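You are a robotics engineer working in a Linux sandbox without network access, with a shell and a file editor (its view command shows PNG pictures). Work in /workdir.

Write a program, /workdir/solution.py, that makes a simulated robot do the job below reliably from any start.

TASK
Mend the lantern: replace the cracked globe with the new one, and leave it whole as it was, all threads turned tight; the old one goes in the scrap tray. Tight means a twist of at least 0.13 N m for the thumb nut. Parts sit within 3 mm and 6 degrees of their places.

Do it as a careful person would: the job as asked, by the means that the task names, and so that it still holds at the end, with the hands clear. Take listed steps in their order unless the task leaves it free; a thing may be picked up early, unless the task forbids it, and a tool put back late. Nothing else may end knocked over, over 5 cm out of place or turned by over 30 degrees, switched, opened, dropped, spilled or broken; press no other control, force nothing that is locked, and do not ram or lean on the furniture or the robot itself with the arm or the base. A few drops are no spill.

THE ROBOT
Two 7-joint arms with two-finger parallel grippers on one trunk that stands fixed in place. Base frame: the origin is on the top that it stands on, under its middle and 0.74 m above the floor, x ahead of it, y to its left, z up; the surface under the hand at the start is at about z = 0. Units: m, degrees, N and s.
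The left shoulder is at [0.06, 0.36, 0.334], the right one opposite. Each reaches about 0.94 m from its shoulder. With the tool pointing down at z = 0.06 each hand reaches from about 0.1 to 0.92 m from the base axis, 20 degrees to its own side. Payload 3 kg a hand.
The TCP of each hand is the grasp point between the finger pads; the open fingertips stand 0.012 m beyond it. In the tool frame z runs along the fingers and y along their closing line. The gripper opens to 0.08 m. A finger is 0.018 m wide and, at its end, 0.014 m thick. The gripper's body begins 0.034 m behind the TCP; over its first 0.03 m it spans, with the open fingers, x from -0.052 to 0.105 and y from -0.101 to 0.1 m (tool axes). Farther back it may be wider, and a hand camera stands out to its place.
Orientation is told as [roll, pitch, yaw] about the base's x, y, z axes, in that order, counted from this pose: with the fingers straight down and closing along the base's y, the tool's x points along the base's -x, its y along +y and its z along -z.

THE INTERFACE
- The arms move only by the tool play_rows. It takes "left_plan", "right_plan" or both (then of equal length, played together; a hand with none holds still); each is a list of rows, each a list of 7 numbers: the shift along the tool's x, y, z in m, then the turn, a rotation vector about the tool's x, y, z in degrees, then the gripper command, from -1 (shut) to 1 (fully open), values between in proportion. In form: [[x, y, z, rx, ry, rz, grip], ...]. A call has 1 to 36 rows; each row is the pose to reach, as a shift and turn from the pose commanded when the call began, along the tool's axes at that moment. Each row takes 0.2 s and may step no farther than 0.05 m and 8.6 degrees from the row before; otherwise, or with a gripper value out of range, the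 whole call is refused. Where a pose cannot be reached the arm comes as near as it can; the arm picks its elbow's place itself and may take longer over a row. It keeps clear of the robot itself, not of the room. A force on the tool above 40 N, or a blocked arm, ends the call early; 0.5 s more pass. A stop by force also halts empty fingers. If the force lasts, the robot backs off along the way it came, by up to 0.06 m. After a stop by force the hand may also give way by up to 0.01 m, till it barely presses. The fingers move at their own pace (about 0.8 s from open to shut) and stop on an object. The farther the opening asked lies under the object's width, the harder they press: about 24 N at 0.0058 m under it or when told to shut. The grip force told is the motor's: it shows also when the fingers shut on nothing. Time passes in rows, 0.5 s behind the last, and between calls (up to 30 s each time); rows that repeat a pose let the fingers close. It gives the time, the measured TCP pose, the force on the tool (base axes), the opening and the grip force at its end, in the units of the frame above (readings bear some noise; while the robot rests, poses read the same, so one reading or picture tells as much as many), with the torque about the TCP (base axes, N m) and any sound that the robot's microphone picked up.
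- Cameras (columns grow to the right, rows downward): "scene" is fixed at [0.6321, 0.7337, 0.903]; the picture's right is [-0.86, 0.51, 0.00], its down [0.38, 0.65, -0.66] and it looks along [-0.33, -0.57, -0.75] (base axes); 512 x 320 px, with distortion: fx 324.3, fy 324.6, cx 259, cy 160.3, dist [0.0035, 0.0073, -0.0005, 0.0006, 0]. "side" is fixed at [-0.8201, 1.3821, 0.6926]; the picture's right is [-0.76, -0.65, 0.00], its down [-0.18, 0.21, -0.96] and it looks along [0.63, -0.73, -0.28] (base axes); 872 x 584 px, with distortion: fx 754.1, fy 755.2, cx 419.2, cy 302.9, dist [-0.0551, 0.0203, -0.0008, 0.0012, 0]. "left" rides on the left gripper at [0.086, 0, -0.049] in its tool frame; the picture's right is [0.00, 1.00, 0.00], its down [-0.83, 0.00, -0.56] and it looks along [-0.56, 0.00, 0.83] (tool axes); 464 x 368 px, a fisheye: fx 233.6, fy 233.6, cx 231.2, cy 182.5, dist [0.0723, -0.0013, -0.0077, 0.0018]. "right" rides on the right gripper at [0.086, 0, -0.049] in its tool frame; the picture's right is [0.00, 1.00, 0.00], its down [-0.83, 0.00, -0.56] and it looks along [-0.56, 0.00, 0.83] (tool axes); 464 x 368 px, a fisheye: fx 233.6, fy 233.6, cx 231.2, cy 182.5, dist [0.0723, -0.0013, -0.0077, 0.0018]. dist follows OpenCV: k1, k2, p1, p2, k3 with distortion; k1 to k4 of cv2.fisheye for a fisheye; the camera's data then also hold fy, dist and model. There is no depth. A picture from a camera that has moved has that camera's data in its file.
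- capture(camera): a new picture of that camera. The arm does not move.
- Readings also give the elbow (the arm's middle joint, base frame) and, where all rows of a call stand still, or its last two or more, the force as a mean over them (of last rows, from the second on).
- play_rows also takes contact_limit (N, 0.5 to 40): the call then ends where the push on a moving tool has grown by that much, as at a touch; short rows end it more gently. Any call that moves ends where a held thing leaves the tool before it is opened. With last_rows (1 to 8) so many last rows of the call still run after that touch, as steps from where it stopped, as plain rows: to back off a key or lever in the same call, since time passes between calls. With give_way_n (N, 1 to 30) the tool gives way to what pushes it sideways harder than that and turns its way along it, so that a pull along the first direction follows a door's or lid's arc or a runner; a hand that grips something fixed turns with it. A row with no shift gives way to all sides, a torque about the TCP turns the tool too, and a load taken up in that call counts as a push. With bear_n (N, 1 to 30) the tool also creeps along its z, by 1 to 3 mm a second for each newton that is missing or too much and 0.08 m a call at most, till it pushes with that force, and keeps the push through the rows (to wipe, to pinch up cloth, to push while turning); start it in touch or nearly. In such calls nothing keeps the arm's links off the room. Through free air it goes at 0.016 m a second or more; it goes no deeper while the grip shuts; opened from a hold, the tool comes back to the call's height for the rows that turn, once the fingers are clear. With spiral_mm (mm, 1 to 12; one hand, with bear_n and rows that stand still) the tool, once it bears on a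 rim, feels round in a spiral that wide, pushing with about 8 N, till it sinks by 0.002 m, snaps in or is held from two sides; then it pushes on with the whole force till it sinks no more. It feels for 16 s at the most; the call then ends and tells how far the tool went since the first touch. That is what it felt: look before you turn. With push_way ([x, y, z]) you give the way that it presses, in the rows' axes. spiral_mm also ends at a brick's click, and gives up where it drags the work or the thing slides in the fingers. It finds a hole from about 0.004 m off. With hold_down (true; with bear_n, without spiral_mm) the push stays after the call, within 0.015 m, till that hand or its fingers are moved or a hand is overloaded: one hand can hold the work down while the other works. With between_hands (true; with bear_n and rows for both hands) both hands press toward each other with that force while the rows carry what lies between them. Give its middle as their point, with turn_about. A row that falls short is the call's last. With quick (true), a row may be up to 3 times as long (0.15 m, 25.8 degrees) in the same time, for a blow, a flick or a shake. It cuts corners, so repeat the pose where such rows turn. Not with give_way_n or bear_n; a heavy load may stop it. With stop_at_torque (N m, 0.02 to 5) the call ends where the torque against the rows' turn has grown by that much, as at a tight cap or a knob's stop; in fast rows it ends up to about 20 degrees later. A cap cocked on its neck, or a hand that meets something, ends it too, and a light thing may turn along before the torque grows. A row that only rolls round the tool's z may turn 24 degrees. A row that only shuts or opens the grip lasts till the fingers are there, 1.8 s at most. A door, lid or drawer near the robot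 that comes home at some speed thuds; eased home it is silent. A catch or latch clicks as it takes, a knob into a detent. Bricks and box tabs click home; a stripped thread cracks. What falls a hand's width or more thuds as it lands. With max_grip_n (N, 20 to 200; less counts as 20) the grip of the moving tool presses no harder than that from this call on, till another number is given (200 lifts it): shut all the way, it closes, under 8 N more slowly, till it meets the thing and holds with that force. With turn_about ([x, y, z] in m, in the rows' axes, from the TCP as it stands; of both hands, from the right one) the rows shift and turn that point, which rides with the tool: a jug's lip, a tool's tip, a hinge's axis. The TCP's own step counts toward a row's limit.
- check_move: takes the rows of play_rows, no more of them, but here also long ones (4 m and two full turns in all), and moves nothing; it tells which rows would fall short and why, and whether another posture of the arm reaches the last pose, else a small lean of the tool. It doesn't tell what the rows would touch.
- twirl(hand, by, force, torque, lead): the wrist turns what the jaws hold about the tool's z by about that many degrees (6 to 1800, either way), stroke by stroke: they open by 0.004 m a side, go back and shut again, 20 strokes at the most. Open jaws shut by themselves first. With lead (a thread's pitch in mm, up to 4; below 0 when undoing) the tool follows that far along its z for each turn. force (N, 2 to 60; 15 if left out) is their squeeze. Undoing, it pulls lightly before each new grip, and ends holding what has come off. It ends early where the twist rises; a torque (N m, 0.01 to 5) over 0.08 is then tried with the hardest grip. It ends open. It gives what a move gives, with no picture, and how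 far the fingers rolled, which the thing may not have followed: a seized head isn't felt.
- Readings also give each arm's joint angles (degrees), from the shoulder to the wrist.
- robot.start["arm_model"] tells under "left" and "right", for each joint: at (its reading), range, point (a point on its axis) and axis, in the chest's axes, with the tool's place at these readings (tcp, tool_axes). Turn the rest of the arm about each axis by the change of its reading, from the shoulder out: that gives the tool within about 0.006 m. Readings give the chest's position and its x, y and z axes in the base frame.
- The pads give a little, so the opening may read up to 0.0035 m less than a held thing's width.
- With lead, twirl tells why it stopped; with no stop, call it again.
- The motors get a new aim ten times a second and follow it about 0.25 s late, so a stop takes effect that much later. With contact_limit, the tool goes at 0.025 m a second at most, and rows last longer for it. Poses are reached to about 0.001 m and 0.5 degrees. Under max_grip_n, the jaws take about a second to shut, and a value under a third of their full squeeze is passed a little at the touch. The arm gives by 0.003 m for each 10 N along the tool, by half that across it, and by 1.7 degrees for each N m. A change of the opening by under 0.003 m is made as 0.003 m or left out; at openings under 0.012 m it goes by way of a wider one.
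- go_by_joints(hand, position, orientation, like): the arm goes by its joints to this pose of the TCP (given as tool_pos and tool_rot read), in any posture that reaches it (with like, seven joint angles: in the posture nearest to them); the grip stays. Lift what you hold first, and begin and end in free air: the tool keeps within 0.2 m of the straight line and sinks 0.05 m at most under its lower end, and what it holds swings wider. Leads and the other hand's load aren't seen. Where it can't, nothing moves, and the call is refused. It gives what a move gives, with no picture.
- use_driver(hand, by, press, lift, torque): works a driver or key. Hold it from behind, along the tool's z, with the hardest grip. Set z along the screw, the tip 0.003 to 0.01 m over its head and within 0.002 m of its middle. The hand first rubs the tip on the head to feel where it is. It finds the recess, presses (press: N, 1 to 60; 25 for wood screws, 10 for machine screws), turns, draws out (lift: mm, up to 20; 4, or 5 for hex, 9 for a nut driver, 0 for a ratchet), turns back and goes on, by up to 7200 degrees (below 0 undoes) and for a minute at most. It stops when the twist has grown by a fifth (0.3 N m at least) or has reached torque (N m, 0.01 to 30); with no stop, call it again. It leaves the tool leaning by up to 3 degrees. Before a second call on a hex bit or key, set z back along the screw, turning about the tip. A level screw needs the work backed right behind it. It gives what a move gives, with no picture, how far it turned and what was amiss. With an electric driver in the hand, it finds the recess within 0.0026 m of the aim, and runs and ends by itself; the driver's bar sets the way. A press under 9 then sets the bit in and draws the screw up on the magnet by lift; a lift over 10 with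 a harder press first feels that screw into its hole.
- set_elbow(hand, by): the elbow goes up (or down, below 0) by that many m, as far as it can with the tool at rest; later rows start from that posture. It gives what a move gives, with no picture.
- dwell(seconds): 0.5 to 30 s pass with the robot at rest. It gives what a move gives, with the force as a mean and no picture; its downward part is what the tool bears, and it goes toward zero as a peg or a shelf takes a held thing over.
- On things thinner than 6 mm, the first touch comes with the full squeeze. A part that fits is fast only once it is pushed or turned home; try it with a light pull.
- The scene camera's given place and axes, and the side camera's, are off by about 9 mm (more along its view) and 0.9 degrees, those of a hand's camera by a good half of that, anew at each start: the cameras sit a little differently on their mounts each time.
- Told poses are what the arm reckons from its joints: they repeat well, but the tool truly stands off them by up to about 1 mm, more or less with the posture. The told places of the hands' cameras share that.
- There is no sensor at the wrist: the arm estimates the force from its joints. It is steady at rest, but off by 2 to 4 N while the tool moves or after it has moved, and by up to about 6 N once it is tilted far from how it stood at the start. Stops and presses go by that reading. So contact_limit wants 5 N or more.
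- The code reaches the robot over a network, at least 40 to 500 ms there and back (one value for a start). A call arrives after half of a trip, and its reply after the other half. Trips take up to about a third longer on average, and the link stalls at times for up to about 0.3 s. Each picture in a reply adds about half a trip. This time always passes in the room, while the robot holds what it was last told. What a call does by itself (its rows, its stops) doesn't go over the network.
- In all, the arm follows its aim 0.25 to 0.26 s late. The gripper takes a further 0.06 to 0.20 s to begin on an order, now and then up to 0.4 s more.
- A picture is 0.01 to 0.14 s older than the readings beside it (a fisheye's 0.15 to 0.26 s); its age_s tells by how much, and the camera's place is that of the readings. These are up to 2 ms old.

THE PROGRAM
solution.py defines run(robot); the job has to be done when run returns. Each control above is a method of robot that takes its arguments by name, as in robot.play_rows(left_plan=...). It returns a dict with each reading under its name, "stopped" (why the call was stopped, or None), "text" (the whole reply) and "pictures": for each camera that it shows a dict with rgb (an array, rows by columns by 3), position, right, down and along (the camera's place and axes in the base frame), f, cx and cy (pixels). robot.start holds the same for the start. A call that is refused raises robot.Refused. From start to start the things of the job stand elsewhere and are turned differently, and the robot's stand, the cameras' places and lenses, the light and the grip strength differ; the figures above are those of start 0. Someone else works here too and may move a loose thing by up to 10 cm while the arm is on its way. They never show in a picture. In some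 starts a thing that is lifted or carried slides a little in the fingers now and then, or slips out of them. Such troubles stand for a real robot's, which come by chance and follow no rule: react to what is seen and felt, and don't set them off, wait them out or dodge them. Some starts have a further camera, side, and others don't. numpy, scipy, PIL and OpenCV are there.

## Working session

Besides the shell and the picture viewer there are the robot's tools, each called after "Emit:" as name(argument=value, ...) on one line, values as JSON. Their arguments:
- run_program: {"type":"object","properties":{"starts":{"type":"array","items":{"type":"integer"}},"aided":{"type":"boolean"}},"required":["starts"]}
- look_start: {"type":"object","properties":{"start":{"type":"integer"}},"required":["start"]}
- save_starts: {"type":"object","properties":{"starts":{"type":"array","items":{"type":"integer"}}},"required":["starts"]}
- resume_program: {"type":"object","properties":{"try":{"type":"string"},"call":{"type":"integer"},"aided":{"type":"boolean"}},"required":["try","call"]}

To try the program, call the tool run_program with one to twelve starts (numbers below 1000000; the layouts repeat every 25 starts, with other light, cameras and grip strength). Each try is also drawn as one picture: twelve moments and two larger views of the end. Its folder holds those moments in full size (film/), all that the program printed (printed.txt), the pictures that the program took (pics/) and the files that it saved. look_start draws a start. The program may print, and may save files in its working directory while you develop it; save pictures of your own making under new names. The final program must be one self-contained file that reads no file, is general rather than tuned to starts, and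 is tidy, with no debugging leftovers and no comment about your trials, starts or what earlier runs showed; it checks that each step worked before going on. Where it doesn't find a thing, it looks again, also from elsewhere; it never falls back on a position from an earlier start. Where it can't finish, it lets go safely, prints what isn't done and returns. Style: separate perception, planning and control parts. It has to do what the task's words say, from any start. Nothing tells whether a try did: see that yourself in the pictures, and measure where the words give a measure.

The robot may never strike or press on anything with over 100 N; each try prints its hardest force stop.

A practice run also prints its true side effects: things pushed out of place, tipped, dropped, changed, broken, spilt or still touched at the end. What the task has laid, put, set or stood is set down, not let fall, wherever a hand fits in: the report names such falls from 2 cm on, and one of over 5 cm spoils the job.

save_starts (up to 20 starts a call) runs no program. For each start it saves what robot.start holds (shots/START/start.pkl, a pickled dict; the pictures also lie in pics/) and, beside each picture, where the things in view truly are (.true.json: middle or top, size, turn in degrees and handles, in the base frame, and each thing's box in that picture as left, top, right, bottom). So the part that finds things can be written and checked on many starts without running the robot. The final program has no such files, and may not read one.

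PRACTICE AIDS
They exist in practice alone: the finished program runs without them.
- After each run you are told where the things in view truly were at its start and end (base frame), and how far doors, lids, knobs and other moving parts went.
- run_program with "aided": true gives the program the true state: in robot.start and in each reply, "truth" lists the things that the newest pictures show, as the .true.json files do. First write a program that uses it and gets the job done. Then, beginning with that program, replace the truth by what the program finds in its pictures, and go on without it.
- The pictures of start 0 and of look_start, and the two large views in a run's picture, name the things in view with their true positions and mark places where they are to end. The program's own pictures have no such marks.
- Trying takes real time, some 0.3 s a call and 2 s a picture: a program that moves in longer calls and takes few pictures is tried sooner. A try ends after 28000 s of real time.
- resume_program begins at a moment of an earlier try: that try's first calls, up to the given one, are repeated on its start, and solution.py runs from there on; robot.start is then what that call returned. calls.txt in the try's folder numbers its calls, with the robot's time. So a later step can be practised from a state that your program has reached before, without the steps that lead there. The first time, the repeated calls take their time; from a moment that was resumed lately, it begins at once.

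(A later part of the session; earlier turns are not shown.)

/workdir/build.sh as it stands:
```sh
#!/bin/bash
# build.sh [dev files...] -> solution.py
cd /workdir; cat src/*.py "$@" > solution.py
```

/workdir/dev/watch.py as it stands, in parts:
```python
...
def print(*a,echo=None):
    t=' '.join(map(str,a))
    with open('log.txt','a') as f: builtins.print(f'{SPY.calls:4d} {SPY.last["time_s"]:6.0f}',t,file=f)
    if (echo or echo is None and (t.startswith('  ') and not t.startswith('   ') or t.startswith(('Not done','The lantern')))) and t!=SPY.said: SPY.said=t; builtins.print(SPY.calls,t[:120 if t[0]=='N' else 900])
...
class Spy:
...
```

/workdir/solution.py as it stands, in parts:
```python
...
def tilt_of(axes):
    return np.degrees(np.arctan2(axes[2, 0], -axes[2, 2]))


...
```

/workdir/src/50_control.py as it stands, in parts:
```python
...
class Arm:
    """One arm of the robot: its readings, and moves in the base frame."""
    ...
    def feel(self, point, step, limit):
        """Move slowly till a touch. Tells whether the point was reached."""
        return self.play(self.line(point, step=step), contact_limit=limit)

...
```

```bash
cd /workdir; cat > dev/e95.py <<'E'
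def run(robot):
    global SPY
    SPY=Spy(robot); a=Arm(SPY,'right'); a.asked=0.
    a.tilt=tilt_of(a.axes)
    for i in range(2):
        ok=a.feel(np.r_[a.aim[0][:2],.0195],.005,12); builtins.print(ok,a.point,a.force,a.stopped,'||',SPY.last['stopped'],'||',SPY.last['text'][-700:].replace('\n',' '))
E
./build.sh dev/watch.py dev/e95.py; cat src/50_control.py
```

```text
# ---------------------------------------------------------------- control

class Arm:
    """One arm of the robot: its readings, and moves in the base frame."""

    def __init__(self, robot, hand):
        self.robot, self.hand = robot, hand
        self.asked, self.tilt = OPEN, 0.    # the opening that the fingers drive to, and their tilt
        self.read(robot.start)
        self.aim = self.point, self.axes

    def read(self, reply):
        self.point = np.array(reply[self.hand + '_tool_pos'])
        self.axes = Rotation.from_euler('xyz', reply[self.hand + '_tool_rot'], degrees=True).as_matrix() @ FINGERS_DOWN
        self.joints = np.array(reply[self.hand + '_joint angles'])
        self.force = np.array(reply[self.hand + '_contact_force'])
        self.torque = np.array(reply[self.hand + '_torque'])
        self.opening = reply[self.hand + '_opening']
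        self.stopped = reply.get('stopped') or ('out of reach' in reply['text'] and 'the pose is out of reach')

    @property
    def heading(self):
        return heading_of(self.aim[1])

    @property
    def pressing(self):
        return abs(self.opening - self.asked) > 0.0025

    def call(self, control, aim=None, **arguments):
        """Use one of the robot's controls. aim is the pose that it should end at, if that is known."""
        try:
            reply = getattr(self.robot, control)(**arguments)
        except self.robot.Refused as refusal:
            raise Trouble(f'{control} was refused: {refusal}') from None
        self.read(reply)
        arrived = (aim and not self.stopped and np.linalg.norm(aim[0] - self.point) < 0.006
                   and np.linalg.norm(aim[1] - self.axes) < 0.04)
        self.aim = aim if arrived else (self.point, self.axes)
        if control == 'go_by_joints' or abs(tilt_of(self.aim[1]) - self.tilt) > 4:
            self.tilt = tilt_of(self.aim[1])
        return reply

    def play(self, poses, **options):
        """Go through these poses, one a row. Tells whether all were played."""
        grip = 2 * self.asked / OPEN - 1
        for first in range(0, len(poses), 36):
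            (origin, axes), some = self.aim, poses[first:first + 36]
            rows = [[*(axes.T @ (point - origin)), *Rotation.from_matrix(axes.T @ turned).as_rotvec(degrees=True), grip]
                    for point, turned in some]
            self.call('play_rows', some[-1], **{self.hand + '_plan': np.round(rows, 6).tolist()}, **options)
            if self.stopped:
                return False
        return True

    def path(self, stops, step):
        """Poses along straight lines through the stops. Each is a point with the turn and the pitch up to there."""
        poses = [self.aim]
        for *point, turn, pitch in stops:
            origin, axes = poses[-1]
            self.tilt += pitch
            lean = Rotation.from_matrix(tool_axes(heading_of(axes), self.tilt) @ axes.T)
            count = int(max(np.linalg.norm(point - origin) / step, np.hypot(turn, np.degrees(lean.magnitude())) / 8)) + 1
            if len(stops) == 1 or count > 1 or turn or np.linalg.norm(point - origin) > 0.001:
                poses += [(origin + share * (point - origin),
                           (Rotation.from_euler('z', share * turn, degrees=True) * lean ** share).as_matrix() @ axes)
                          for share in np.arange(1, count + 1) / count]
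        return poses[1:]

    def line(self, point, turn=0., step=0.03):
        return self.path([(*point, turn, 0)], step)

    def move_through(self, stops, step=0.04):
        """Move through free air."""
        if not self.play(self.path(stops, step)) or np.linalg.norm(self.point - stops[-1][:3]) > 0.006:
            raise Trouble(f'the {self.hand} hand did not get there: {self.stopped or "it fell short"}')

    def move(self, point, turn=0., step=0.03):
        self.move_through([(*point, turn, 0)], step)

    def feel(self, point, step, limit):
        """Move slowly till a touch. Tells whether the point was reached."""
        return self.play(self.line(point, step=step), contact_limit=limit)

    def settle(self, point):
        """Take out what the joints' friction leaves between the aim and the tool."""
        for _ in range(2):
            if np.linalg.norm(point - self.point) > 0.0005:
                self.play(self.line(self.aim[0] + point - self.point))

        letting_go = self.pressing and self.asked < self.opening < opening
        self.asked = opening
        self.play([self.aim])
        if letting_go:
            self.aim = self.point, self.aim[1]

    def shut_on(self, part, grasp, ridden=False):
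        """Take hold of a part. Under a rider the fingers drive no farther than a full squeeze needs, lest they snap on it."""
        width = grasp.width or part.width
        self.set_grip(OPEN if grasp.ajar < width else (width - 0.007) * ridden)
        if self.stopped or abs(self.opening - width) > 0.003:
            raise Trouble(f'the fingers did not get the {part.name}: they are {self.opening:.3f} m apart')

    def open_to(self, opening):
        if abs(self.opening - opening) > 0.003:
            self.set_grip(opening)

    def withdraw(self, opening):
        """Let go with this opening, and go up into free air. Fingers that are caught inside a thing are drawn out shut."""
        self.open_to(opening)
        if self.opening < opening - 0.01:
            self.set_grip(0)
            self.feel(self.aim[0] - 0.05 * self.aim[1][:, 2], 0.005, 15)
        if self.point[2] < ENTRY_HEIGHT - 0.005:
            self.feel(entry_point(self.aim[0] + LOOK_RISE * UP), 0.005, 15)
        self.open_to(OPEN)

    def go(self, postures):
        """Go through these postures by the joints, in steps so short that the arm keeps to the straight way."""
        for start, goal in zip([self.joints] + postures, postures):
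            count = int(np.ceil(np.abs(goal - start).max() / 40 - 0.02))
            for share in np.arange(1, count + 1) / max(count, 1):
                joints = start + share * (goal - start)
                point, axes = tool_pose(self.hand, joints)
                angles = Rotation.from_matrix(axes @ FINGERS_DOWN).as_euler('xyz', degrees=True)
                self.call('go_by_joints', (point, axes), hand=self.hand, position=point.tolist(),
                          orientation=angles.tolist(), like=joints.tolist())
                astray = np.linalg.norm(np.subtract(*arm_balls(self.hand, [joints, self.joints])[0][:, 9:]), axis=1).max()
                if self.stopped or astray > 0.06:
                    raise Trouble(f'the {self.hand} arm did not get to its posture: {self.stopped or "it took another"}')

    def roll(self, turn):
        """Turn the upright tool on the spot, in long steps."""
        point, axes = self.aim
        turns = np.linspace(0, turn, int(abs(turn) / 22) + 2)[1:]
        if not self.play([(point, axes @ Rotation.from_euler('z', -angle, degrees=True).as_matrix()) for angle in turns]):
            raise Trouble(f'the {self.hand} hand could not turn: {self.stopped}')

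    def seek_hole(self):
        """Bear down lightly and feel round till the held part sinks."""
        self.play([self.aim] * 3, bear_n=7, spiral_mm=5, push_way=(self.aim[1].T @ -UP).tolist())

    def capture(self):
        """A picture from the hand's camera, taken once the arm is at rest."""
        time.sleep(0.3)
        return self.robot.capture(camera=self.hand)['pictures'][self.hand]
```

Emit:
resume_program(try="084_start1054", call=206, aided=true)

```text
start 1054: the program ran to its end; ended at 401 s after 2 calls; force stops 0; side effects: lamp nut is still touched; picture: runs/097_start1054/film.png
truly, at the start (base frame, m): lantern base middle [0.154, -0.019, 0.095], turned -53.0 degrees; new globe middle [0.158, 0.135, 0.035], turned -162.0 degrees; wire guard middle [0.152, -0.017, 0.101], turned -53.0 degrees; lantern hood middle [0.152, -0.017, 0.158], turned -53.0 degrees; thumb nut middle [0.152, -0.017, 0.186], turned -53.0 degrees; cracked globe middle [0.152, -0.017, 0.087], turned -53.0 degrees; lamp scrap top [0.16, -0.189, 0.004], turned -113.0 degrees; spare globes box middle [0.6, -0.05, 0.045], turned -89.0 degrees; lamp cells box middle [0.6, -0.29, 0.035], turned -92.0 degrees; leaflet middle [0.475, 0.372, 0.133], turned -75.0 degrees
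truly, at the end (base frame, m): lantern base middle [0.153, -0.022, 0.095], turned -49.0 degrees; new globe middle [0.158, 0.135, 0.035], turned -162.0 degrees; wire guard middle [0.151, -0.019, 0.101], turned -48.0 degrees; lantern hood middle [0.151, -0.019, 0.158], turned -48.0 degrees; thumb nut middle [0.06, 0.18, 0.047], turned -150.0 degrees; cracked globe middle [0.151, -0.02, 0.087], turned -48.0 degrees; lamp scrap top [0.16, -0.189, 0.004], turned -113.0 degrees; scrap tray middle [0.16, -0.189, 0.018], turned -113.0 degrees; leaflet middle [0.475, 0.372, 0.133], turned -75.0 degrees
False [0.0599 0.1799 0.0525] [-0.7 -2.1  0.9] the pose is out of reach || None || _joint angles: [-88.6, 10.8, -1.5, 99.2, 0.1, 115.8, -0.3] left_elbow: [0.061, 0.4998, 0.629] right_tool_pos: [0.0599, 0.1799, 0.0525] right_tool_rot: [0.1, -0.2, -45.2] right_contact_force: [-0.7, -2.1, 0.9] right_torque: [0.28, -0.04, 0.07] right_opening: 0.0304 right_grip_force: 44.0 right_joint angles: [27.0, 55.6, 61.8, 122.4, -69.9, 51.0, -181.5] right_elbow: [0.2789, -0.1671, 0.48] right hand out of reach, approached as far as the arm can: row 1 (row 1: the arm would meet the robot's body; short by 0.005 m and 0.0 degrees) right joints allow a turn about the tool's z of: [0.0, 0.0] chest position: [0.0002, 0.0001, 0.3339] chest axes: [[1.0, 0.0, 0.0], [0.0, 1.0, 0.0], [0.0, 0.0, 1.0]]
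False [0.0599 0.1799 0.0525] [-0.8 -2.1  1. ] the pose is out of reach || None || _joint angles: [-88.6, 10.8, -1.5, 99.2, 0.1, 115.8, -0.3] left_elbow: [0.061, 0.4998, 0.629] right_tool_pos: [0.0599, 0.1799, 0.0525] right_tool_rot: [0.1, -0.2, -45.2] right_contact_force: [-0.8, -2.1, 1.0] right_torque: [0.28, -0.03, 0.07] right_opening: 0.0304 right_grip_force: 44.1 right_joint angles: [27.0, 55.6, 61.8, 122.4, -69.9, 51.0, -181.5] right_elbow: [0.2789, -0.1671, 0.48] right hand out of reach, approached as far as the arm can: row 1 (row 1: the arm would meet the robot's body; short by 0.005 m and 0.0 degrees) right joints allow a turn about the tool's z of: [0.0, 0.0] chest position: [0.0002, 0.0001, 0.3339] chest axes: [[1.0, 0.0, 0.0], [0.0, 1.0, 0.0], [0.0, 0.0, 1.0]]
```

```bash
cd /workdir; cat src/00_head.py src/10_things.py src/20_kinematics.py
```

```text
"""Mend the lantern: take it apart, change the globe, scrap the old one, put it together again.

The file has five parts: what is known of the things, the arms' kinematics, perception,
planning and control. The job itself is at the end. Units are m, degrees, N and s.
"""
import time
from contextlib import suppress
from copy import copy
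from dataclasses import dataclass, replace
from functools import partial

import cv2
import numpy as np
from scipy import ndimage
from scipy.spatial.transform import Rotation

HANDS = ('left', 'right')
UP = np.array([0., 0., 1.])
LEVEL = np.array([1., 1., 0.])    # takes the height out of a shift
OPEN = 0.08                       # the fingers' full opening


class Trouble(Exception):
    """A step did not work out."""


# ---------------------------------------------------------------- the things

@dataclass(frozen=True)
class Grasp:
    tilt: float        # of the fingers from straight down
    height: float      # of the TCP over the part's foot
    short: float = 0.  # how far the TCP stays short of the part's axis
    spin: float = None   # for a part that lies: the hand's heading from that of its axis
    put: 'Grasp' = None  # and what the grasp has become when the part is set down
    width: float = None  # between the pads, where that is not the part's usual one
    ajar: float = OPEN   # the opening before the grasp; if under the width, the fingers hold by pressing outward


@dataclass(frozen=True)
class Drum:
    """An upright cylinder in a thing's shape. One without height is a ring."""
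    radius: float
    bottom: float
    top: float
    colour: str = ''   # none for a ring or hole that hides nothing
    edged: bool = True
    offset: tuple = (0., 0., 0.)


@dataclass(frozen=True, eq=False)
class Part:
    name: str
    radius: float
    height: float
    shape: tuple
    seat: float = 0.        # height of its foot in the lantern
    meets: float = 0.       # and where, on its way down, it first needs to be in line
    width: float = 0.       # between the pads
    fit: Grasp = None       # the grasp that passes it over the rod
    loose: tuple = ()       # grasps that serve away from the rod

    def extent(self, lying):
        """The radius and height of the room that the part takes."""
        if not lying:
            return self.radius, self.height
        return np.hypot(self.radius, self.height / 2), max(2 * self.radius, self.height)

    def middle(self, lean):
        """The height of the part's middle when it rests with its axis leaning so far from upright."""
        sin, cos = np.abs(np.sin(np.radians(lean))), np.cos(np.radians(lean))
        rims = [(drum.radius, height) for drum in self.shape for height in (drum.bottom, drum.top)] + [(0, 0)]
        return np.max([radius * sin + (self.height / 2 - height) * cos for radius, height in rims], 0)


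def tilted(height):
    """Grasps from above, the straightest first."""
    return tuple(Grasp(tilt, height, 0.002 * (tilt > 30)) for tilt in (0, 20, -25, 40))


TRAY_FLOOR = 0.004
LEAD = 0.00125 / 360    # how far the nut rises for each degree
THREAD = 2160.          # the turn from the thread's start to the nut's seat
NUT = Part('thumb nut', 0.016, 0.020, (Drum(.016, .006, .016, 'black'), Drum(.012, .02, .02)),
           0.176, 0.19, 0.031, Grasp(0, 0.0155), tilted(0.0155))
HOOD = Part('hood', 0.046, 0.036,
            (Drum(.046, .002, .006, 'green'), Drum(.018, .02, .034, 'green'), Drum(.016, .036, .036), Drum(.0043, .036, .036)),
            0.140, 0.183, 0.0355, Grasp(0, 0.034), tilted(0.035))
GUARD = Part('guard', 0.0375, 0.097,
             (Drum(.0128, .085, .097, 'pale'), Drum(.0043, .097, .097),
              *(Drum(radius, height, height) for radius in (.033, .036) for height in (.003, .045))),
             0.052, 0.106, 0.0253, Grasp(75, 0.101, 0.002), tilted(0.104))
REFLECTOR = Part('reflector', 0.029, 0.021,
                 (Drum(.0288, .0093, .0093, 'pale'), Drum(.0108, .012, .021, 'pale'), Drum(.0045, .021, .021)),
                 0.115, 0.19, 0.0215, Grasp(75, 0.023, 0.002), (Grasp(0, 0.023),))
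NEW_GLOBE = Part('new globe', 0.028, 0.070, (Drum(.0281, 0, .07, 'glass'), Drum(.0255, .07, .07)),
                 0.052, 0.062, 0.0555, Grasp(75, 0.053, 0.003), tilted(0.057))
GLOBE_RIM = (Drum(.0281, .07, .07), Drum(.0255, .07, .07))    # all of the clear globe that shows before the lantern
OLD_GLOBE = replace(NEW_GLOBE, name='cracked globe', shape=(Drum(.0281, 0, .07, 'amber'), Drum(.0255, .07, .07)))
LANTERN = Part('lantern', 0.05, 0.06, (Drum(.0443, .002, .04, 'green'), Drum(.0405, .049, .049), Drum(.0213, .0595, .0595)))
ROD = Part('rod', 0.006, 0.19, (Drum(.0035, .112, .19),))
TRAY = Part('tray', 0.088, 0.035, (Drum(.08, .033, .033, 'red', False),))
WHOLE = (LANTERN, ROD, OLD_GLOBE, REFLECTOR, GUARD, HOOD, NUT)    # the lantern as it is found


@dataclass(frozen=True)
class Fall:
    """How a part lies when it has fallen over."""
    lean: float     # of its axis from upright
    looks: Part
    rights: tuple   # grasps that stand it up, or from which the other hand can take it by its top
    shifts: tuple   # grasps that only move it to where there is more room


def on_its_side(part, shape, lean, pinches, spins, height, **jaws):
    """The fall of a part that one hand can stand up. A pinch is a height along its axis and a tilt of the fingers.

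    The part can only be shifted where the fingers come from beyond its top, or close along its axis at this height.
    """
    def grasp(pinch, tilt, angle):
        up, (a, t) = pinch - part.height / 2, np.radians([angle, tilt])
        return Grasp(tilt, part.middle(angle) + up * np.cos(a) + 0.003 * np.cos(t), 0.003 * np.sin(t) - up * np.sin(a))

    def grasps(to):
        return tuple(replace(grasp(pinch, tilt, lean), spin=spin, put=grasp(pinch, tilt + lean - to, to))
                     for pinch, tilt in pinches for spin in spins)

    end = grasp(pinches[0][0] + 0.003, -45, lean)
    holds = [(Grasp(45, end.height, -end.short), spin + 180) for spin in spins]
    holds += [(Grasp(tilt, height, 0.008 * (tilt > 50), **jaws), spin) for tilt in (0, 20, 35, 55) for spin in (-90, 90)]
    shifts = grasps(lean)[:len(spins)] + tuple(replace(hold, spin=spin, put=hold) for hold, spin in holds)
    return Fall(lean, replace(part, shape=shape), grasps(0), shifts)


def on_its_top(part, shape, grasps, **jaws):
    """The fall of a part that lands upside down, where it shows this shape."""
    grasps = tuple(replace(grasp, put=replace(grasp, **jaws), **jaws) for grasp in grasps)
    return Fall(180, replace(part, shape=shape), grasps[:1], grasps)


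CAGE = (Drum(.0128, .097, .097), Drum(.034, 0, .004), Drum(.034, .0415, .0455), Drum(.002, .005, .08, 'table', False),
        *(Drum(.002, .002, .082, offset=(x, y, 0)) for x in (-.025, .025) for y in (-.025, .025)))
ASKEW_GRASPS = tuple(Grasp(0, 0.0255, spin=spin) for spin in (0, 180))    # of a leaning reflector, across its lean
GLOBE_PINCHES = ((0.052, -15), (0.058, -5), (0.058, -23))
FALLS = {NEW_GLOBE: on_its_side(NEW_GLOBE, (Drum(.0281, 0, .07, 'pale'),), 90, GLOBE_PINCHES, (0, 180), 0.052, width=0.069),
         OLD_GLOBE: on_its_side(OLD_GLOBE, OLD_GLOBE.shape[:1], 90, GLOBE_PINCHES, (0, 180), 0.052, width=0.069),
         GUARD: on_its_side(GUARD, CAGE, 105, ((0.099, -20),), (0,), 0.066, width=0.0037, ajar=0.035),
         HOOD: on_its_top(HOOD, (Drum(.046, .001, .001), Drum(.018, .009, .009), Drum(.0043, .009, .009),
                                 Drum(.04, .0091, .036, 'green', False)), (Grasp(0, 0.0445),), width=0.058, ajar=0.047),
         REFLECTOR: on_its_top(REFLECTOR, (Drum(.021, 0, 0, 'pale'), Drum(.0045, 0, 0), Drum(.0238, .0085, .0085),
                                           Drum(.0288, .0093, .0093, 'pale'), Drum(.0108, .021, .021)),
                               tilted(0.019), width=0.0565),
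         NUT: on_its_top(NUT, (Drum(.005, 0, 0), Drum(.009, 0, .006, 'black'), *NUT.shape), NUT.loose)}


# ---------------------------------------------------------------- kinematics

# The left arm is the mirror image of the right one, so one chain serves for both.
MIRROR = {'left': np.array([1., -1., 1.]), 'right': np.array([1., 1., 1.])}
ARM_FOOT = np.array([0.06, -0.36, 0.])
LINKS = ((0, 0.334, 0), (0, 0, -1), (0, 0.316, 1), (0.0825, 0, 1),
         (-0.0825, 0.384, -1), (0, 0, 1), (0.088, 0, 1), (0, 0.207, 0))   # length, offset, twist
JOINT_SIGN = np.array([1., 1., 1., -1., 1., -1., 1.])
JOINT_ZERO = np.array([0., 0., 0., 0., 0., 180., 45.])
JOINT_MIN = np.array([-164., -99., -164., 6., -164., -33., -209.])
JOINT_MAX = np.array([164., 99., 164., 174., 164., 179., 119.])
REST = np.array([-90., 11., 0., 99., 0., 116., 0.])
FINGERS_DOWN = np.diag([-1., 1., -1.])

# Balls that cover the arm: link, place in the link's frame, radius. Link 7 is the tool.
BALLS = np.array(
    [(0, 0, 0, -0.17, .065), (0, 0, 0, -0.11, .062), (0, 0, -0.03, -0.04, .06), (0, 0, -0.075, 0, .062),
     (1, 0, 0, 0.075, .062), (1, 0, 0, 0.02, .06), (1, 0, -0.06, 0.03, .06), (1, 0, -0.12, 0, .06),
     (1, 0, -0.17, 0, .06), (2, 0, 0, -0.11, .06), (2, 0, 0, -0.06, .06), (2, 0.04, 0.03, -0.02, .055),
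     (2, 0.0825, 0.06, 0, .058), (2, 0.0825, 0.02, 0, .056), (3, 0, 0, 0.06, .058), (3, 0, 0, 0.02, .056),
     (3, -0.04, 0.03, 0.03, .055), (3, -0.0825, 0.06, 0, .058), (3, -0.0825, 0.11, 0, .058),
     (4, 0, 0, -0.23, .058), (4, 0, 0.03, -0.19, .05), (4, 0, 0.06, -0.15, .042), (4, 0, 0.08, -0.10, .038),
     (4, 0, 0.085, -0.055, .042), (4, 0, 0.082, 0, .054), (4, 0, 0.03, 0, .052), (5, 0, 0, 0.003, .054),
     (5, 0.045, 0, 0, .047), (5, 0.088, 0.042, 0, .05), (5, 0.088, -0.01, 0, .05),
     (6, 0, 0, 0.075, .05), (6, 0.045, 0.045, 0.085, .03), (6, 0.06, 0.06, 0.085, .022)]
    + [(7, 0, y, z, .034) for y in (-0.071, -0.036, 0, 0.036, 0.071) for z in (-0.064, -0.09)]
    + [(7, 0.086, 0, -0.056, .024), (7, 0.05, 0, -0.08, .018), (7, -0.036, 0, -0.062, .024)]
    + [(7, 0, y, z, r) for s in (-1, 1) for y, z, r in ((s * 0.047, 0.002, .013), (s * 0.062, -0.02, .016))])
BALL_LINK = BALLS[:, 0].astype(int)
BALL_RADIUS = BALLS[:, 4]
# The trunk, with the room that the robot keeps round it, as rounded blocks:
# back, front, middle (of |y|), half width, rounding, top.
TRUNK = ((-0.005, -0.005, 0, 0, 0.053, 0.08), (-0.095, 0.06, 0, 0.026, 0.008, 0.102),
         (-0.07, 0.06, 0.36, 0.075, 0.02, 0.025), (-0.025, 0.06, 0.36, 0, 0.08, 0.04),
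         (-0.02, 0.06, 0.36, 0, 0.068, 0.10), (0.06, 0.06, 0.36, 0, 0.092, 0.17))


def level(heading):
    """The level unit vector with this heading."""
    a = np.radians(heading)
    return np.stack([np.cos(a), np.sin(a), np.zeros_like(a)], -1)


def wrapped(angle):
    return (angle + 180) % 360 - 180


def tool_axes(heading, tilt):
    """The tool with its fingers tilted toward the heading and its camera on the upper, far side."""
    ahead, t = level(heading), np.radians(tilt)[..., None]
    x, z = np.cos(t) * ahead + np.sin(t) * UP, np.sin(t) * ahead - np.cos(t) * UP
    return np.stack([x, np.cross(z, x), z], -1)


def heading_of(axes):
    return np.degrees(np.arctan2(axes[0, 1], -axes[1, 1]))


def tilt_of(axes):
    return np.degrees(np.arctan2(axes[2, 0], -axes[2, 2]))


def link_frames(joints):
    """Origins (n, 8, 3) and axes (n, 8, 3, 3) of the right arm's links and tool."""
    angles = np.radians(np.atleast_2d(joints) * JOINT_SIGN + JOINT_ZERO)
    angles = np.column_stack([angles, np.full(len(angles), np.radians(135.))])
    cos, sin = np.cos(angles)[:, :, None], np.sin(angles)[:, :, None]
    origins, axes = np.empty((len(angles), 8, 3)), np.empty((len(angles), 8, 3, 3))
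    origin, (x, y, z) = ARM_FOOT, np.eye(3)
    for i, (length, offset, twist) in enumerate(LINKS):
        if twist:
            y, z = twist * z, -twist * y
        origin = origin + length * x + offset * z
        x, y = cos[:, i] * x + sin[:, i] * y, cos[:, i] * y - sin[:, i] * x
        origins[:, i], axes[:, i, :, 0], axes[:, i, :, 1], axes[:, i, :, 2] = origin, x, y, z
    return origins, axes


def tool_pose(hand, joints):
    """The TCP and the tool's axes in one posture."""
    origins, axes = link_frames(joints)
    m = MIRROR[hand]
    return origins[0, 7] * m, axes[0, 7] * np.outer(m, m)


def arm_balls(hand, joints):
    """The middles of the balls that cover the arm (n, k, 3), and the TCP (n, 3)."""
    origins, axes = link_frames(joints)
    balls = [origins[:, i, None] + (axes[:, i] @ BALLS[BALL_LINK == i, 1:4].T).transpose(0, 2, 1) for i in range(8)]
    return np.concatenate(balls, 1) * MIRROR[hand], origins[:, 7] * MIRROR[hand]


def solve_ik(hand, joints, position, axes, rounds):
    """Steps of least joint motion toward tool poses, as the arm itself takes them.

    Gives the postures, what they miss the poses by, and how freely the tool can move there.
    """
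    m = MIRROR[hand]
    position, axes = position * m, axes * np.outer(m, m)
    for left in range(rounds, -1, -1):
        origins, frames = link_frames(joints)
        twist = np.cross(frames[:, 7], axes, axis=-2).sum(-1) / 2
        error = np.concatenate([position - origins[:, 7], 0.3 * twist], 1)
        spin = frames[:, :7, :, 2] * JOINT_SIGN[:, None]
        jacobian = np.concatenate([np.cross(spin, origins[:, 7:] - origins[:, :7]), 0.3 * spin], 2)
        gram = jacobian.transpose(0, 2, 1) @ jacobian
        if not left:
            miss = np.linalg.norm(position - origins[:, 7], axis=1) + 0.1 * np.linalg.norm(frames[:, 7] - axes, axis=(1, 2))
            return joints, miss, np.sqrt(np.abs(np.linalg.det(gram))) / 0.027
        step = np.degrees(jacobian @ np.linalg.solve(gram + 2e-5 * np.eye(6), error[:, :, None]))[:, :, 0]
        step *= np.minimum(1, 30 / (1e-9 + np.abs(step).max(1)))[:, None]
        joints = np.clip(joints + step, JOINT_MIN, JOINT_MAX)


def joint_room(joints):
    """How far the joints are from their nearest limit."""
    return np.minimum(joints - JOINT_MIN, JOINT_MAX - joints).min(-1)


def trunk_distance(points):
    """Distance of points from the camera pole and the arms' feet."""
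    x, y, z = np.moveaxis(points, -1, 0)
    distance = np.hypot(x + 0.02 + 0.17 * np.maximum(z - 0.1, 0), y) - 0.026
    for back, front, middle, half_width, rounding, top in TRUNK:
        across = np.hypot(x - np.clip(x, back, front), np.maximum(np.abs(np.abs(y) - middle) - half_width, 0)) - rounding
        distance = np.minimum(distance, np.hypot(np.maximum(across, 0), np.maximum(z - top, 0)))
    return distance
```

```bash
cd /workdir; cat src/40_planning.py
```

```text
# ---------------------------------------------------------------- planning

SPACE_CORNER = np.array([-0.5, -1.1, -0.02])
SPACE_CELL = 0.02
SPACE_SHAPE = (76, 111, 60)
LOOK_RISE = 0.06        # a look pose lies so far above the grasp
LOOK_BACK = 0.04        # and, for tilted fingers, so far behind it
FEELING_HEIGHT = 0.2    # below this a hand may feel its way to a part that is hemmed in
ENTRY_HEIGHT = 0.24     # no joint move ends lower than this
OVER_ROD = 0.212        # height of a part's foot while it is carried over the lantern
OVER_TABLE = 0.053      # and from where it is lowered on to the table or into the tray
CARRYING = np.array([0.03, OVER_TABLE, 0.09, 0.112, OVER_ROD])    # elsewhere it is no higher than things in its way call for
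BESIDE = 0.125          # so far from the rod a part goes from the one height to the other
ROOM = 0.012            # least clearance of a planned move
OWN_ROOM, ARMS_ROOM = 0.012, 0.018    # what the robot adds to that within an arm, and between the arms
JOINT_ROOM = 7.
DETOUR_MIN = JOINT_MIN + [15, 15, 15, 35, 15, 15, 15]    # a detour does not stretch the elbow
DETOUR_MAX = JOINT_MAX - [15, 15, 15, 15, 15, 35, 15]    # or fold the hand against the forearm
LEAST_FREEDOM = 0.004
LEAST_SWING = 50.       # of the hand over the nut
SLACKS = (1., 0.5, 0.25)    # the shares of these margins that are tried in turn
ANY_TURN = np.arange(-180., 181., 15)


def other(hand):
    return HANDS[hand == 'left']


def first_plan(plans):
    """The first of the plans that is not None, if any."""
    return next(filter(None, plans), None)


def ball_gaps(a, a_radii, b, b_radii):
    """The least gap between two sets of balls, for each of n postures."""
    a, b = a.astype(np.float32), b.astype(np.float32)
    squares = (a * a).sum(-1)[:, :, None] + (b * b).sum(-1)[:, None] - 2 * a @ b.transpose(0, 2, 1)
    return (np.sqrt(np.abs(squares)) - np.float32(a_radii[:, None] + b_radii)).min((1, 2))


class World:
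    """What stands on the table: the clutter as a height map, the things as upright cylinders."""

    def __init__(self, heights, top):
        self.feet = {}
        self.lying = {}     # the heading and lean of the axes of parts that have fallen
        self.cramped = {}   # for parts that are hemmed in, how far a hand that feels its way may cut into the margins
        self.inside = map_distance(~top)
        self.open = top & (map_distance(heights == 0) < 0.035) & (trunk_distance(map_points()) > 0)
        cells = np.moveaxis(np.indices(SPACE_SHAPE), 0, -1) * SPACE_CELL + SPACE_CORNER
        self.field = trunk_distance(cells)
        for height in np.unique(heights[heights > 0]):
            across = map_lookup(map_distance(heights >= height), cells[:, :, 0])
            self.field = np.minimum(self.field, np.hypot(across[..., None], np.maximum(cells[..., 2] - height, 0)) - 0.01)

    def changed(self, feet):
        """The same world with these things elsewhere, or gone (None)."""
        world = copy(self)
        world.feet = {thing: foot for thing, foot in (self.feet | feet).items() if foot is not None}
        return world

    def distance(self, points):
        """Distance of points from the clutter and the trunk."""
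        index = np.moveaxis((points - SPACE_CORNER) / SPACE_CELL, -1, 0)
        return ndimage.map_coordinates(self.field, index, order=1, mode='nearest')

    def rest(self, hand):
        """The posture of an idle arm. Its shoulder turns its narrow side to a lantern that stands close by."""
        x, y, _ = ARM_FOOT - self.feet.get(LANTERN, 0 * UP) * MIRROR[hand]
        turn = np.clip(np.degrees(np.arctan2(x, -y)), -60, 60) * (np.hypot(x, y) < 0.28)
        return REST + turn * np.array([1, 0, -1, 0, 0, 0, 0])

    def extent(self, thing):
        return thing.extent(thing in self.lying)

    def step_clear(self, thing, foot):
        """The small step that a thing needs if it stands here, close to something fixed."""
        steps = np.concatenate([length * level(np.arange(0., 360., 30)) for length in np.arange(0, 0.031, 0.005)])
        room = self.distance(foot + steps + 0.07 * UP) - thing.radius
        return steps[np.argmax(np.minimum(room, ROOM + 0.003) - 0.1 * np.linalg.norm(steps, axis=1))]

    def way_out(self, part):
        """The first step of a part that is taken up."""
        foot = self.feet[part]
        step = self.step_clear(part, foot) * (LANTERN not in self.things_at(foot))
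        return step + 0.005 * UP * step.any()

    def way_back(self, place):
        """The shift that the lantern needs if it has crept well away from this place, or up to the robot."""
        foot = self.feet[LANTERN]
        if 0.025 < np.linalg.norm(place - foot) < 0.06:
            return place + self.step_clear(LANTERN, place) - foot
        return self.step_clear(LANTERN, foot) * (trunk_distance(foot) < LANTERN.radius + ROOM)

    def things_at(self, point):
        """The things that stand on this spot, one on top of the other."""
        return [thing for thing, foot in self.feet.items() if np.hypot(*(foot - point)[:2]) < 0.035]

    def stack(self, thing):
        """The feet of all that stands on the same spot as this thing."""
        return {part: self.feet[part] for part in self.things_at(self.feet[thing])}

    def others(self, things):
        """The other things, with their feet."""
        return [(thing, foot) for thing, foot in self.feet.items() if thing not in things]

    def riders(self, part):
        """The things that go along when the part is lifted, itself included."""
        stack = self.things_at(self.feet[part])
        return [part] + [REFLECTOR] * (part in (OLD_GLOBE, NEW_GLOBE) and REFLECTOR in stack)

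    def clearance(self, hand, joints, idle=None, skip=(), load=None):
        """The least room round the arm in each posture.

        idle is the other arm's posture unless it rests, skip lists things to leave out, load is (part, grasp) of what is held.
        """
        balls, tcp = arm_balls(hand, joints)
        idle = self.rest(other(hand)) if idle is None else idle
        moving, radii = balls[:, 4:], BALL_RADIUS[4:]
        links, wrist, shoulder = (BALL_LINK > 0) & (BALL_LINK < 7), slice(23, None), slice(0, 9)
        own = [(balls[:, links, 2] - BALL_RADIUS[links]).min(1),
               ball_gaps(balls[:, wrist], BALL_RADIUS[wrist], balls[:, shoulder], BALL_RADIUS[shoulder]) - OWN_ROOM,
               ball_gaps(moving, radii, arm_balls(other(hand), idle)[0], BALL_RADIUS) - ARMS_ROOM]
        rooms = [(self.distance(moving) - radii).min(1)]
        if load:
            part, grasp = load
            reach, hang = part.extent(bool(grasp.put))[0], (grasp.put or grasp).height
            rooms += [self.distance(tcp + (rise - hang) * UP) - reach for rise in (0.01, part.height)]
        for thing, foot in self.feet.items():
            if thing not in skip:
                radius, top = np.add(self.extent(thing), (0, foot[2]))
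                across = np.maximum(np.linalg.norm(moving[..., :2] - foot[:2], axis=-1) - radius, 0)
                rooms.append((np.hypot(across, np.maximum(moving[..., 2] - top, 0)) - radii).min(1))
                if load:
                    across = np.linalg.norm(tcp[:, :2] - foot[:2], axis=-1) - radius - reach
                    rooms.append(np.where(tcp[:, 2] - hang - top > ROOM, 1, across))
        give = sum(cut * ((np.linalg.norm((tcp - self.feet[part]) * LEVEL, axis=1) < 0.09) & (tcp[:, 2] < FEELING_HEIGHT))
                   for part, cut in self.cramped.items() if part in self.feet and not load)
        return np.min([*own, np.min(rooms, 0) + give], 0)

    def free_spots(self, part, lanes=()):
        """Places on the table where the part can stand, clear of all else and of the lanes (rows of x, y, z, radius)."""
        spots = map_points()[::3, ::3].reshape(-1, 3)
        free = np.minimum(self.distance(spots + 0.02 * UP), map_lookup(self.inside, spots) - 0.02) > part.radius + 0.03
        free &= spots[:, 0] > 0.05
        for thing, foot in self.feet.items():
            if thing is not part:
                free &= np.linalg.norm(spots[:, :2] - foot[:2], axis=1) > self.extent(thing)[0] + part.radius + 0.04
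        spots = spots[free]
        for x, y, z, radius in lanes:
            if z - radius < part.height + 2 * ROOM:
                spots = spots[np.hypot(spots[:, 0] - x, spots[:, 1] - y) > radius + part.radius + 2 * ROOM]
        return spots


def grasp_point(foot, heading, grasp):
    """Where the TCP is while it holds a part that stands here."""
    return foot + grasp.height * UP - grasp.short * level(heading)


def look_point(foot, heading, grasp):
    """Where the TCP is for a look at a part that it is to take, or has let go."""
    return grasp_point(foot, heading, grasp) + LOOK_RISE * UP - LOOK_BACK * grasp.tilt / 75 * level(heading)


def entry_point(point):
    """The point in free air above this one."""
    return point + np.maximum(ENTRY_HEIGHT - point[..., 2:], 0) * UP


class Ways:
    """Many ways for one arm to do a move, followed side by side. Those that fail drop out.

    slack scales the margins that a way has to keep.
    """

    def __init__(self, world, hand, slack=1., **columns):
        self.world, self.hand, self.slack = world, hand, slack
        count = len(columns['joints'])
        self.columns = dict(room=np.ones(count), joint_room=np.full(count, 90.), freedom=np.ones(count)) | columns

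    def __len__(self):
        return len(self.columns['joints'])

    def __getitem__(self, name):
        return self.columns[name]

    def take(self, index=slice(None), **columns):
        """Some of the ways, with new columns."""
        kept = {name: column[index] for name, column in self.columns.items()}
        return Ways(self.world, self.hand, self.slack, **kept | columns)

    def arrive(self, point, heading, tilt, rounds, **check):
        """The ways that get to these poses from where they are."""
        joints, miss, freedom = solve_ik(self.hand, self['joints'], point, tool_axes(heading, tilt), rounds)
        ways = self.take(joints=joints, point=point, heading=heading, tilt=tilt, freedom=np.minimum(self['freedom'], freedom),
                         joint_room=np.minimum(self['joint_room'], joint_room(joints)))
        ways = ways.take((miss < 0.002) & (ways['joint_room'] > JOINT_ROOM * self.slack)
                         & (ways['freedom'] > LEAST_FREEDOM * self.slack))
        if len(ways):
            ways = ways.take(room=np.minimum(ways['room'], self.world.clearance(self.hand, ways['joints'], **check)))
        return ways.take(ways['room'] > ROOM * self.slack)

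    def follow(self, point, turn=0., pitch=0., **check):
        """The ways that get along a straight line to these points while their heading and tilt change so much."""
        ways = self.take(shift=point - self['point'], spin=turn + np.zeros(len(self)), pitch=pitch + np.zeros(len(self)))
        steps = int(max(np.linalg.norm(ways['shift'], axis=1).max(initial=0) / 0.035,
                        np.hypot(ways['spin'], ways['pitch']).max(initial=0) / 12)) + 1
        for _ in range(steps):
            if len(ways):
                ways = ways.arrive(ways['point'] + ways['shift'] / steps, ways['heading'] + ways['spin'] / steps,
                                   ways['tilt'] + ways['pitch'] / steps, 2 if len(self) > 1 else 4, **check)
        return ways

    def with_swing(self, **check):
        """The ways in which the hand has room to roll to and fro."""
        reach = []
        for sense in (-1, 1):
            free, angle = np.ones(len(self), bool), np.zeros(len(self))
            for step in range(10, 101, 10):
                joints = self['joints'] + sense * step * np.eye(7)[6]
                if free.any():
                    free &= (joint_room(joints) > JOINT_ROOM) & (self.world.clearance(self.hand, joints, **check) > ROOM / 2)
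                angle[free] = step
            reach.append(sense * angle)
        ways = self.take(hindrance=self['hindrance'] + (200 - reach[1] + reach[0]) / 50)
        return ways.take(reach[1] - reach[0] >= LEAST_SWING * self.slack)

    def free_turn(self, sense, **check):
        """How far the hand of a single way can turn on the spot in this sense."""
        ways = self
        for turn in range(0, 90, 10):
            ways = ways.follow(ways['point'], 10 * sense, **check)
            if not (len(ways) and JOINT_MIN[6] + 20 < ways['joints'][0, 6] < JOINT_MAX[6] - 20):
                return turn * sense
        return 90 * sense

    def first(self):
        return {name: column[0] for name, column in self.columns.items()}

    def merit(self):
        return (np.minimum(self['room'], 0.035) / 0.01 + np.minimum(self['joint_room'], 25) / 12
                + np.minimum(self['freedom'], 0.02) / 0.01 - self.columns.get('hindrance', 0))

    def best(self, count, cost=0.):
        return self.take(np.argsort(cost - self.merit())[:count])


@dataclass
class Plan:
    """How a part is taken, and where it goes."""
    hand: str
    grasp: Grasp
    entry: np.ndarray           # the posture in which the hand starts down
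    heading: float              # of the fingers at the grasp
    merit: float
    goal: np.ndarray = None
    exit: np.ndarray = None     # the posture in which the hand ends, over the goal
    lanes: np.ndarray = None    # the room that the arm takes at both ends


class Planner:
    """Finds ways to move parts.

    slack scales the margins that they have to keep. failed lists the parts and plans that did not work out.
    """

    def __init__(self, world, random, slack=1., failed=()):
        self.world, self.random, self.slack, self.failed = world, random, slack, failed

    def postures(self, hand, points, headings, tilt, tries, **check):
        """Postures that put the tool at one of the points, with the heading that belongs to it."""
        points, headings = np.repeat(points, tries, 0), np.repeat(headings, tries).astype(float)
        seeds = self.random.uniform([-120, -60, -120, 60, -140, 20, -170], [120, 80, 120, 165, 140, 150, 80],
                                    (len(headings), 7))
        ways = Ways(self.world, hand, self.slack, joints=seeds)
        ways = ways.arrive(points, headings, np.full(len(ways), float(tilt)), 25, **check)
        return ways.take(np.unique(np.round(ways['joints'] / 12), axis=0, return_index=True)[1])

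    def pick_ways(self, hand, part, grasp):
        """Ways to come down on the part and take hold of it."""
        foot = self.world.feet[part]
        there = self.world.things_at(foot)
        headings, tries = np.arange(0., 360., 7.5 if grasp.tilt > 45 else 15), 40
        if grasp.spin is not None:
            headings, tries = np.array([self.world.lying[part][0] + grasp.spin]), 300
        ways = self.postures(hand, grasp_point(foot, headings, grasp), headings, grasp.tilt, tries, skip=there)
        ways = ways.follow(look_point(foot, ways['heading'], grasp), skip=there)
        ways = ways.follow(entry_point(ways['point']), skip=there)
        ways = ways.take(entry=ways['joints'], first=ways['heading'])
        for place in (look_point, grasp_point):
            ways = ways.follow(place(foot, ways['heading'], grasp), skip=there)
        hindrance = np.zeros(len(ways))
        for thing, plan in self.failed:
            hindrance += 4 * (thing is part and plan.hand == hand) * (np.abs(ways['entry'] - plan.entry).max(1) < 40)
        return ways.take(held=ways['joints'], hindrance=hindrance)

    def stops(self, ways, part, grasp):
        """The corners of the ways' carrying paths, as the TCP's place with the turn and the pitch up to there (n, 6, 5).

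        A path keeps to its own height while it is not over the lantern.
        """
        foot, put, goal, turn = self.world.feet[part], grasp.put or grasp, ways['goal'], ways['turn']
        high = (ways['height'] == OVER_ROD) | (put.tilt != grasp.tilt)
        off, onto = (LANTERN in self.world.things_at(place) for place in (foot, goal[0]))
        least = 0.025 + max(foot[2] * (not off), goal[0, 2] * (not onto))
        low = np.maximum(np.where(high, OVER_TABLE, ways['height']), least)
        first, second, last = (np.where(over, OVER_ROD + max(put.height, part.height), height + put.height)[:, None] * UP
                               for over, height in ((off | high & (not onto), low), (onto, low),
                                                    (onto, np.minimum(low, max(OVER_TABLE, least)))))
        near = np.minimum(BESIDE / (1e-6 + np.linalg.norm((goal - foot) * LEVEL, axis=1)), 1)
        share = np.where(high, not onto, near if off else 1 - near * onto)
        early = np.where(high, not onto, not off) * turn
        out = ways['point'] + self.world.way_out(part)
        end = grasp_point(goal, ways['heading'] + turn, put) * LEVEL
        bend = (out + share[:, None] * (end - out)) * LEVEL
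        points = np.stack([out, out * LEVEL + first, bend + first, bend + second, end + second, end + last], 1)
        turns = np.outer(early, [0, 0, 1, 0, -1, 0]) + np.outer(turn, [0, 0, 0, 0, 1, 0])
        return np.dstack([points, turns, np.outer(put.tilt - ways['tilt'], [0, 0, 1, 0, 0, 0])])

    def carry_ways(self, ways, part, grasp, goals, turns, count):
        """Ways on from a hold of the part: up, across to one of the goals, down and away."""
        foot, put = self.world.feet[part], grasp.put or grasp
        there, carried = self.world.things_at(foot), self.world.riders(part)
        which, goal, turn, height = np.indices((len(ways), len(goals), len(turns), len(CARRYING))).reshape(4, -1)
        length = np.linalg.norm(goals[goal, :2] - foot[:2], axis=1) / 0.12 + np.abs(turns[turn]) / 120
        chosen = np.argsort(length + 1.5 * np.log(self.random.exponential(size=len(length))))[:count]
        length, height = length[chosen], CARRYING[height[chosen]]
        ways = ways.take(which[chosen], goal=goals[goal[chosen]], turn=turns[turn[chosen]], height=height,
                         effort=length + (height - CARRYING[0]) / 0.09 * (1.5 + length / 2))
        ways = ways.take(stops=self.stops(ways, part, grasp))
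        for index in range(5):
            stop, check = ways['stops'][:, index], dict(skip=there) if index < 2 else dict(skip=carried, load=(part, grasp))
            ways = ways.follow(stop[:, :3], stop[:, 3], stop[:, 4], **check)
        at_goal = self.world.things_at(goals[0]) + carried
        ways = ways.follow(grasp_point(ways['goal'], ways['heading'], put), skip=at_goal, load=(part, grasp))
        ways = ways.take(placed=ways['joints'])
        ways = ways.follow(look_point(ways['goal'], ways['heading'], put), skip=at_goal)
        return ways.follow(entry_point(ways['point']), skip=at_goal)

    def all_ways(self, part, grasps, goals, turns=ANY_TURN):
        """For each grasp and hand that can take the part to one of the goals, the ways to do so."""
        for grasp in grasps if len(goals) else ():
            for hand in HANDS:
                ways = self.pick_ways(hand, part, grasp)
                if len(ways):
                    ways = self.carry_ways(ways.best(80), part, grasp, np.array(goals), np.array(turns, float), 3000)
                if len(ways):
                    yield grasp, ways

    def transfer(self, part, grasps, goals, postures, turns=ANY_TURN):
        """The best way to take the part to one of the goals, or None. postures tells how the arms stand now."""
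        plans = []
        for grasp, ways in self.all_ways(part, grasps, goals, turns):
            cost = ways['effort'] + np.abs(ways['entry'] - postures[ways.hand]).max(1) / 150
            way = ways.best(1, cost).first()
            balls = arm_balls(ways.hand, np.array([way['held'], way['placed']]))[0]
            lanes = np.concatenate([balls, np.tile(BALL_RADIUS[:, None], (2, 1, 1))], 2).reshape(-1, 4)
            merit = (ways.merit() - cost).max() - abs(grasp.tilt) / 20
            plans.append(Plan(ways.hand, grasp, way['entry'], way['first'], merit, way['goal'], way['joints'], lanes))
        return max(plans, key=lambda plan: plan.merit, default=None)

    def taking(self, part, grasp, swing=False):
        """The best way just to take hold of the part, with room to roll the hand if swing is asked for; or None."""
        plans = []
        for hand in HANDS:
            ways = self.pick_ways(hand, part, grasp)
            ways = (ways.with_swing(skip=self.world.stack(part)) if swing else ways).best(1)
            if len(ways):
                plans.append(Plan(hand, grasp, ways['entry'][0], ways['first'][0], ways.merit()[0]))
        return max(plans, key=lambda plan: plan.merit, default=None)

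    def spots_in_reach(self, part, grasps, goal, spots):
        """Those of the spots from which the part could be taken to the goal."""
        planner = Planner(self.world.changed({part: goal}), self.random, self.slack)
        found = [ways['goal'][ways.merit() > ways.merit().max() - 2] for _, ways in planner.all_ways(part, grasps, spots)]
        return np.unique(np.concatenate(found), axis=0) if found else spots[:0]

    def roomy_spots(self, part, grasp, heading):
        """Other spots than its own, on which a hand could take the part with this grasp and heading."""
        spots = self.world.free_spots(part)
        points = grasp_point(spots[np.linalg.norm(spots - self.world.feet[part], axis=1) > 0.03], heading, grasp)
        headings = np.full(len(points), heading)
        found = [self.postures(hand, points, headings, grasp.tilt, 10, skip=[part])['point'] for hand in HANDS]
        return np.unique(np.concatenate(found), axis=0) - grasp_point(0, heading, grasp)

    def share_out_table(self, postures):
        """A spot for each part, such that none is in the way when another goes on or off the lantern.

        The new globe keeps its place if it can.
        """
        lantern, place = self.world.feet[LANTERN], self.world.feet[NEW_GLOBE]
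        for keep_place, slack in ((True, 1), (False, 1), (True, 0.5), (False, 0.5), (True, 0.5), (False, 0.5)):
            world = self.world.changed({part: None for part in self.world.feet if part.fit})
            planner, lanes, spots = Planner(world, self.random, slack), [(*place, NEW_GLOBE.radius + 0.03)], {}
            for part in (NEW_GLOBE, OLD_GLOBE, GUARD, HOOD, NUT):
                choices = [world.free_spots(part, lanes)]
                if part is NEW_GLOBE:
                    choices = [place[None] if keep_place else planner.spots_in_reach(part, part.loose, place, choices[0])]
                if part is OLD_GLOBE:
                    tray = world.feet[TRAY] + TRAY_FLOOR * UP
                    choices.insert(0, planner.spots_in_reach(part, part.loose, tray, choices[0]))
                world.feet[part] = lantern + part.seat * UP
                plan = first_plan(planner.transfer(part, [part.fit], goals, postures) for goals in choices)
                if plan is None:
                    break
                spots[part] = world.feet[part] = plan.goal
                lanes += list(plan.lanes)
            else:
                return spots
        return {}

    def route(self, hand, start, goal, **check):
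        """Postures that lead from start to goal, straight in the joints from each to the next; or None."""
        ends = np.array([start, goal])
        room = self.world.clearance(hand, ends, **check).min()
        margin = min(0.03, 0.8 * room, room - 0.002)
        floor = min(NUT.seat + NUT.height, arm_balls(hand, ends)[0][:, 9:, 2].min() - 0.02)

        def clear(a, b):
            a, b = np.broadcast_arrays(a, b)
            good = np.ones(len(a), bool)
            for share in self.random.permutation(np.linspace(0, 1, int(np.abs(a - b).max(initial=0) / 3) + 2)):
                if good.any():
                    joints = (a + share * (b - a))[good]
                    good[good] = ((self.world.clearance(hand, joints, **check) > margin)
                                  & (arm_balls(hand, joints)[0][:, 9:, 2].min(1) > floor))
            return good

        if clear(ends[:1], goal)[0]:
            return [goal]
        for spread in (15, 30, 45, 60, 60, 90, 90):
            vias = start + self.random.uniform(0, 1, (200, 1)) * (goal - start) + self.random.normal(0, spread, (200, 7))
            vias = np.clip(vias, DETOUR_MIN, DETOUR_MAX)
            tcp = arm_balls(hand, vias)[1]
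            vias = vias[(tcp[:, 2] < 0.8) & (tcp[:, 0] > -0.1)]
            first, second = vias[clear(start, vias)], vias[clear(vias, goal)]
            pairs = np.array([(a, b) for a in first for b in second]).reshape(-1, 2, 7)
            length = np.linalg.norm(np.diff(pairs, axis=1, prepend=ends[None, :1].repeat(len(pairs), 0),
                                            append=ends[None, 1:].repeat(len(pairs), 0)), axis=2).sum(1)
            pairs = pairs[np.argsort(length)[:150]]
            for a, b in pairs[clear(pairs[:, 0], pairs[:, 1])][:1]:
                return [a, b, goal]
        return None
```

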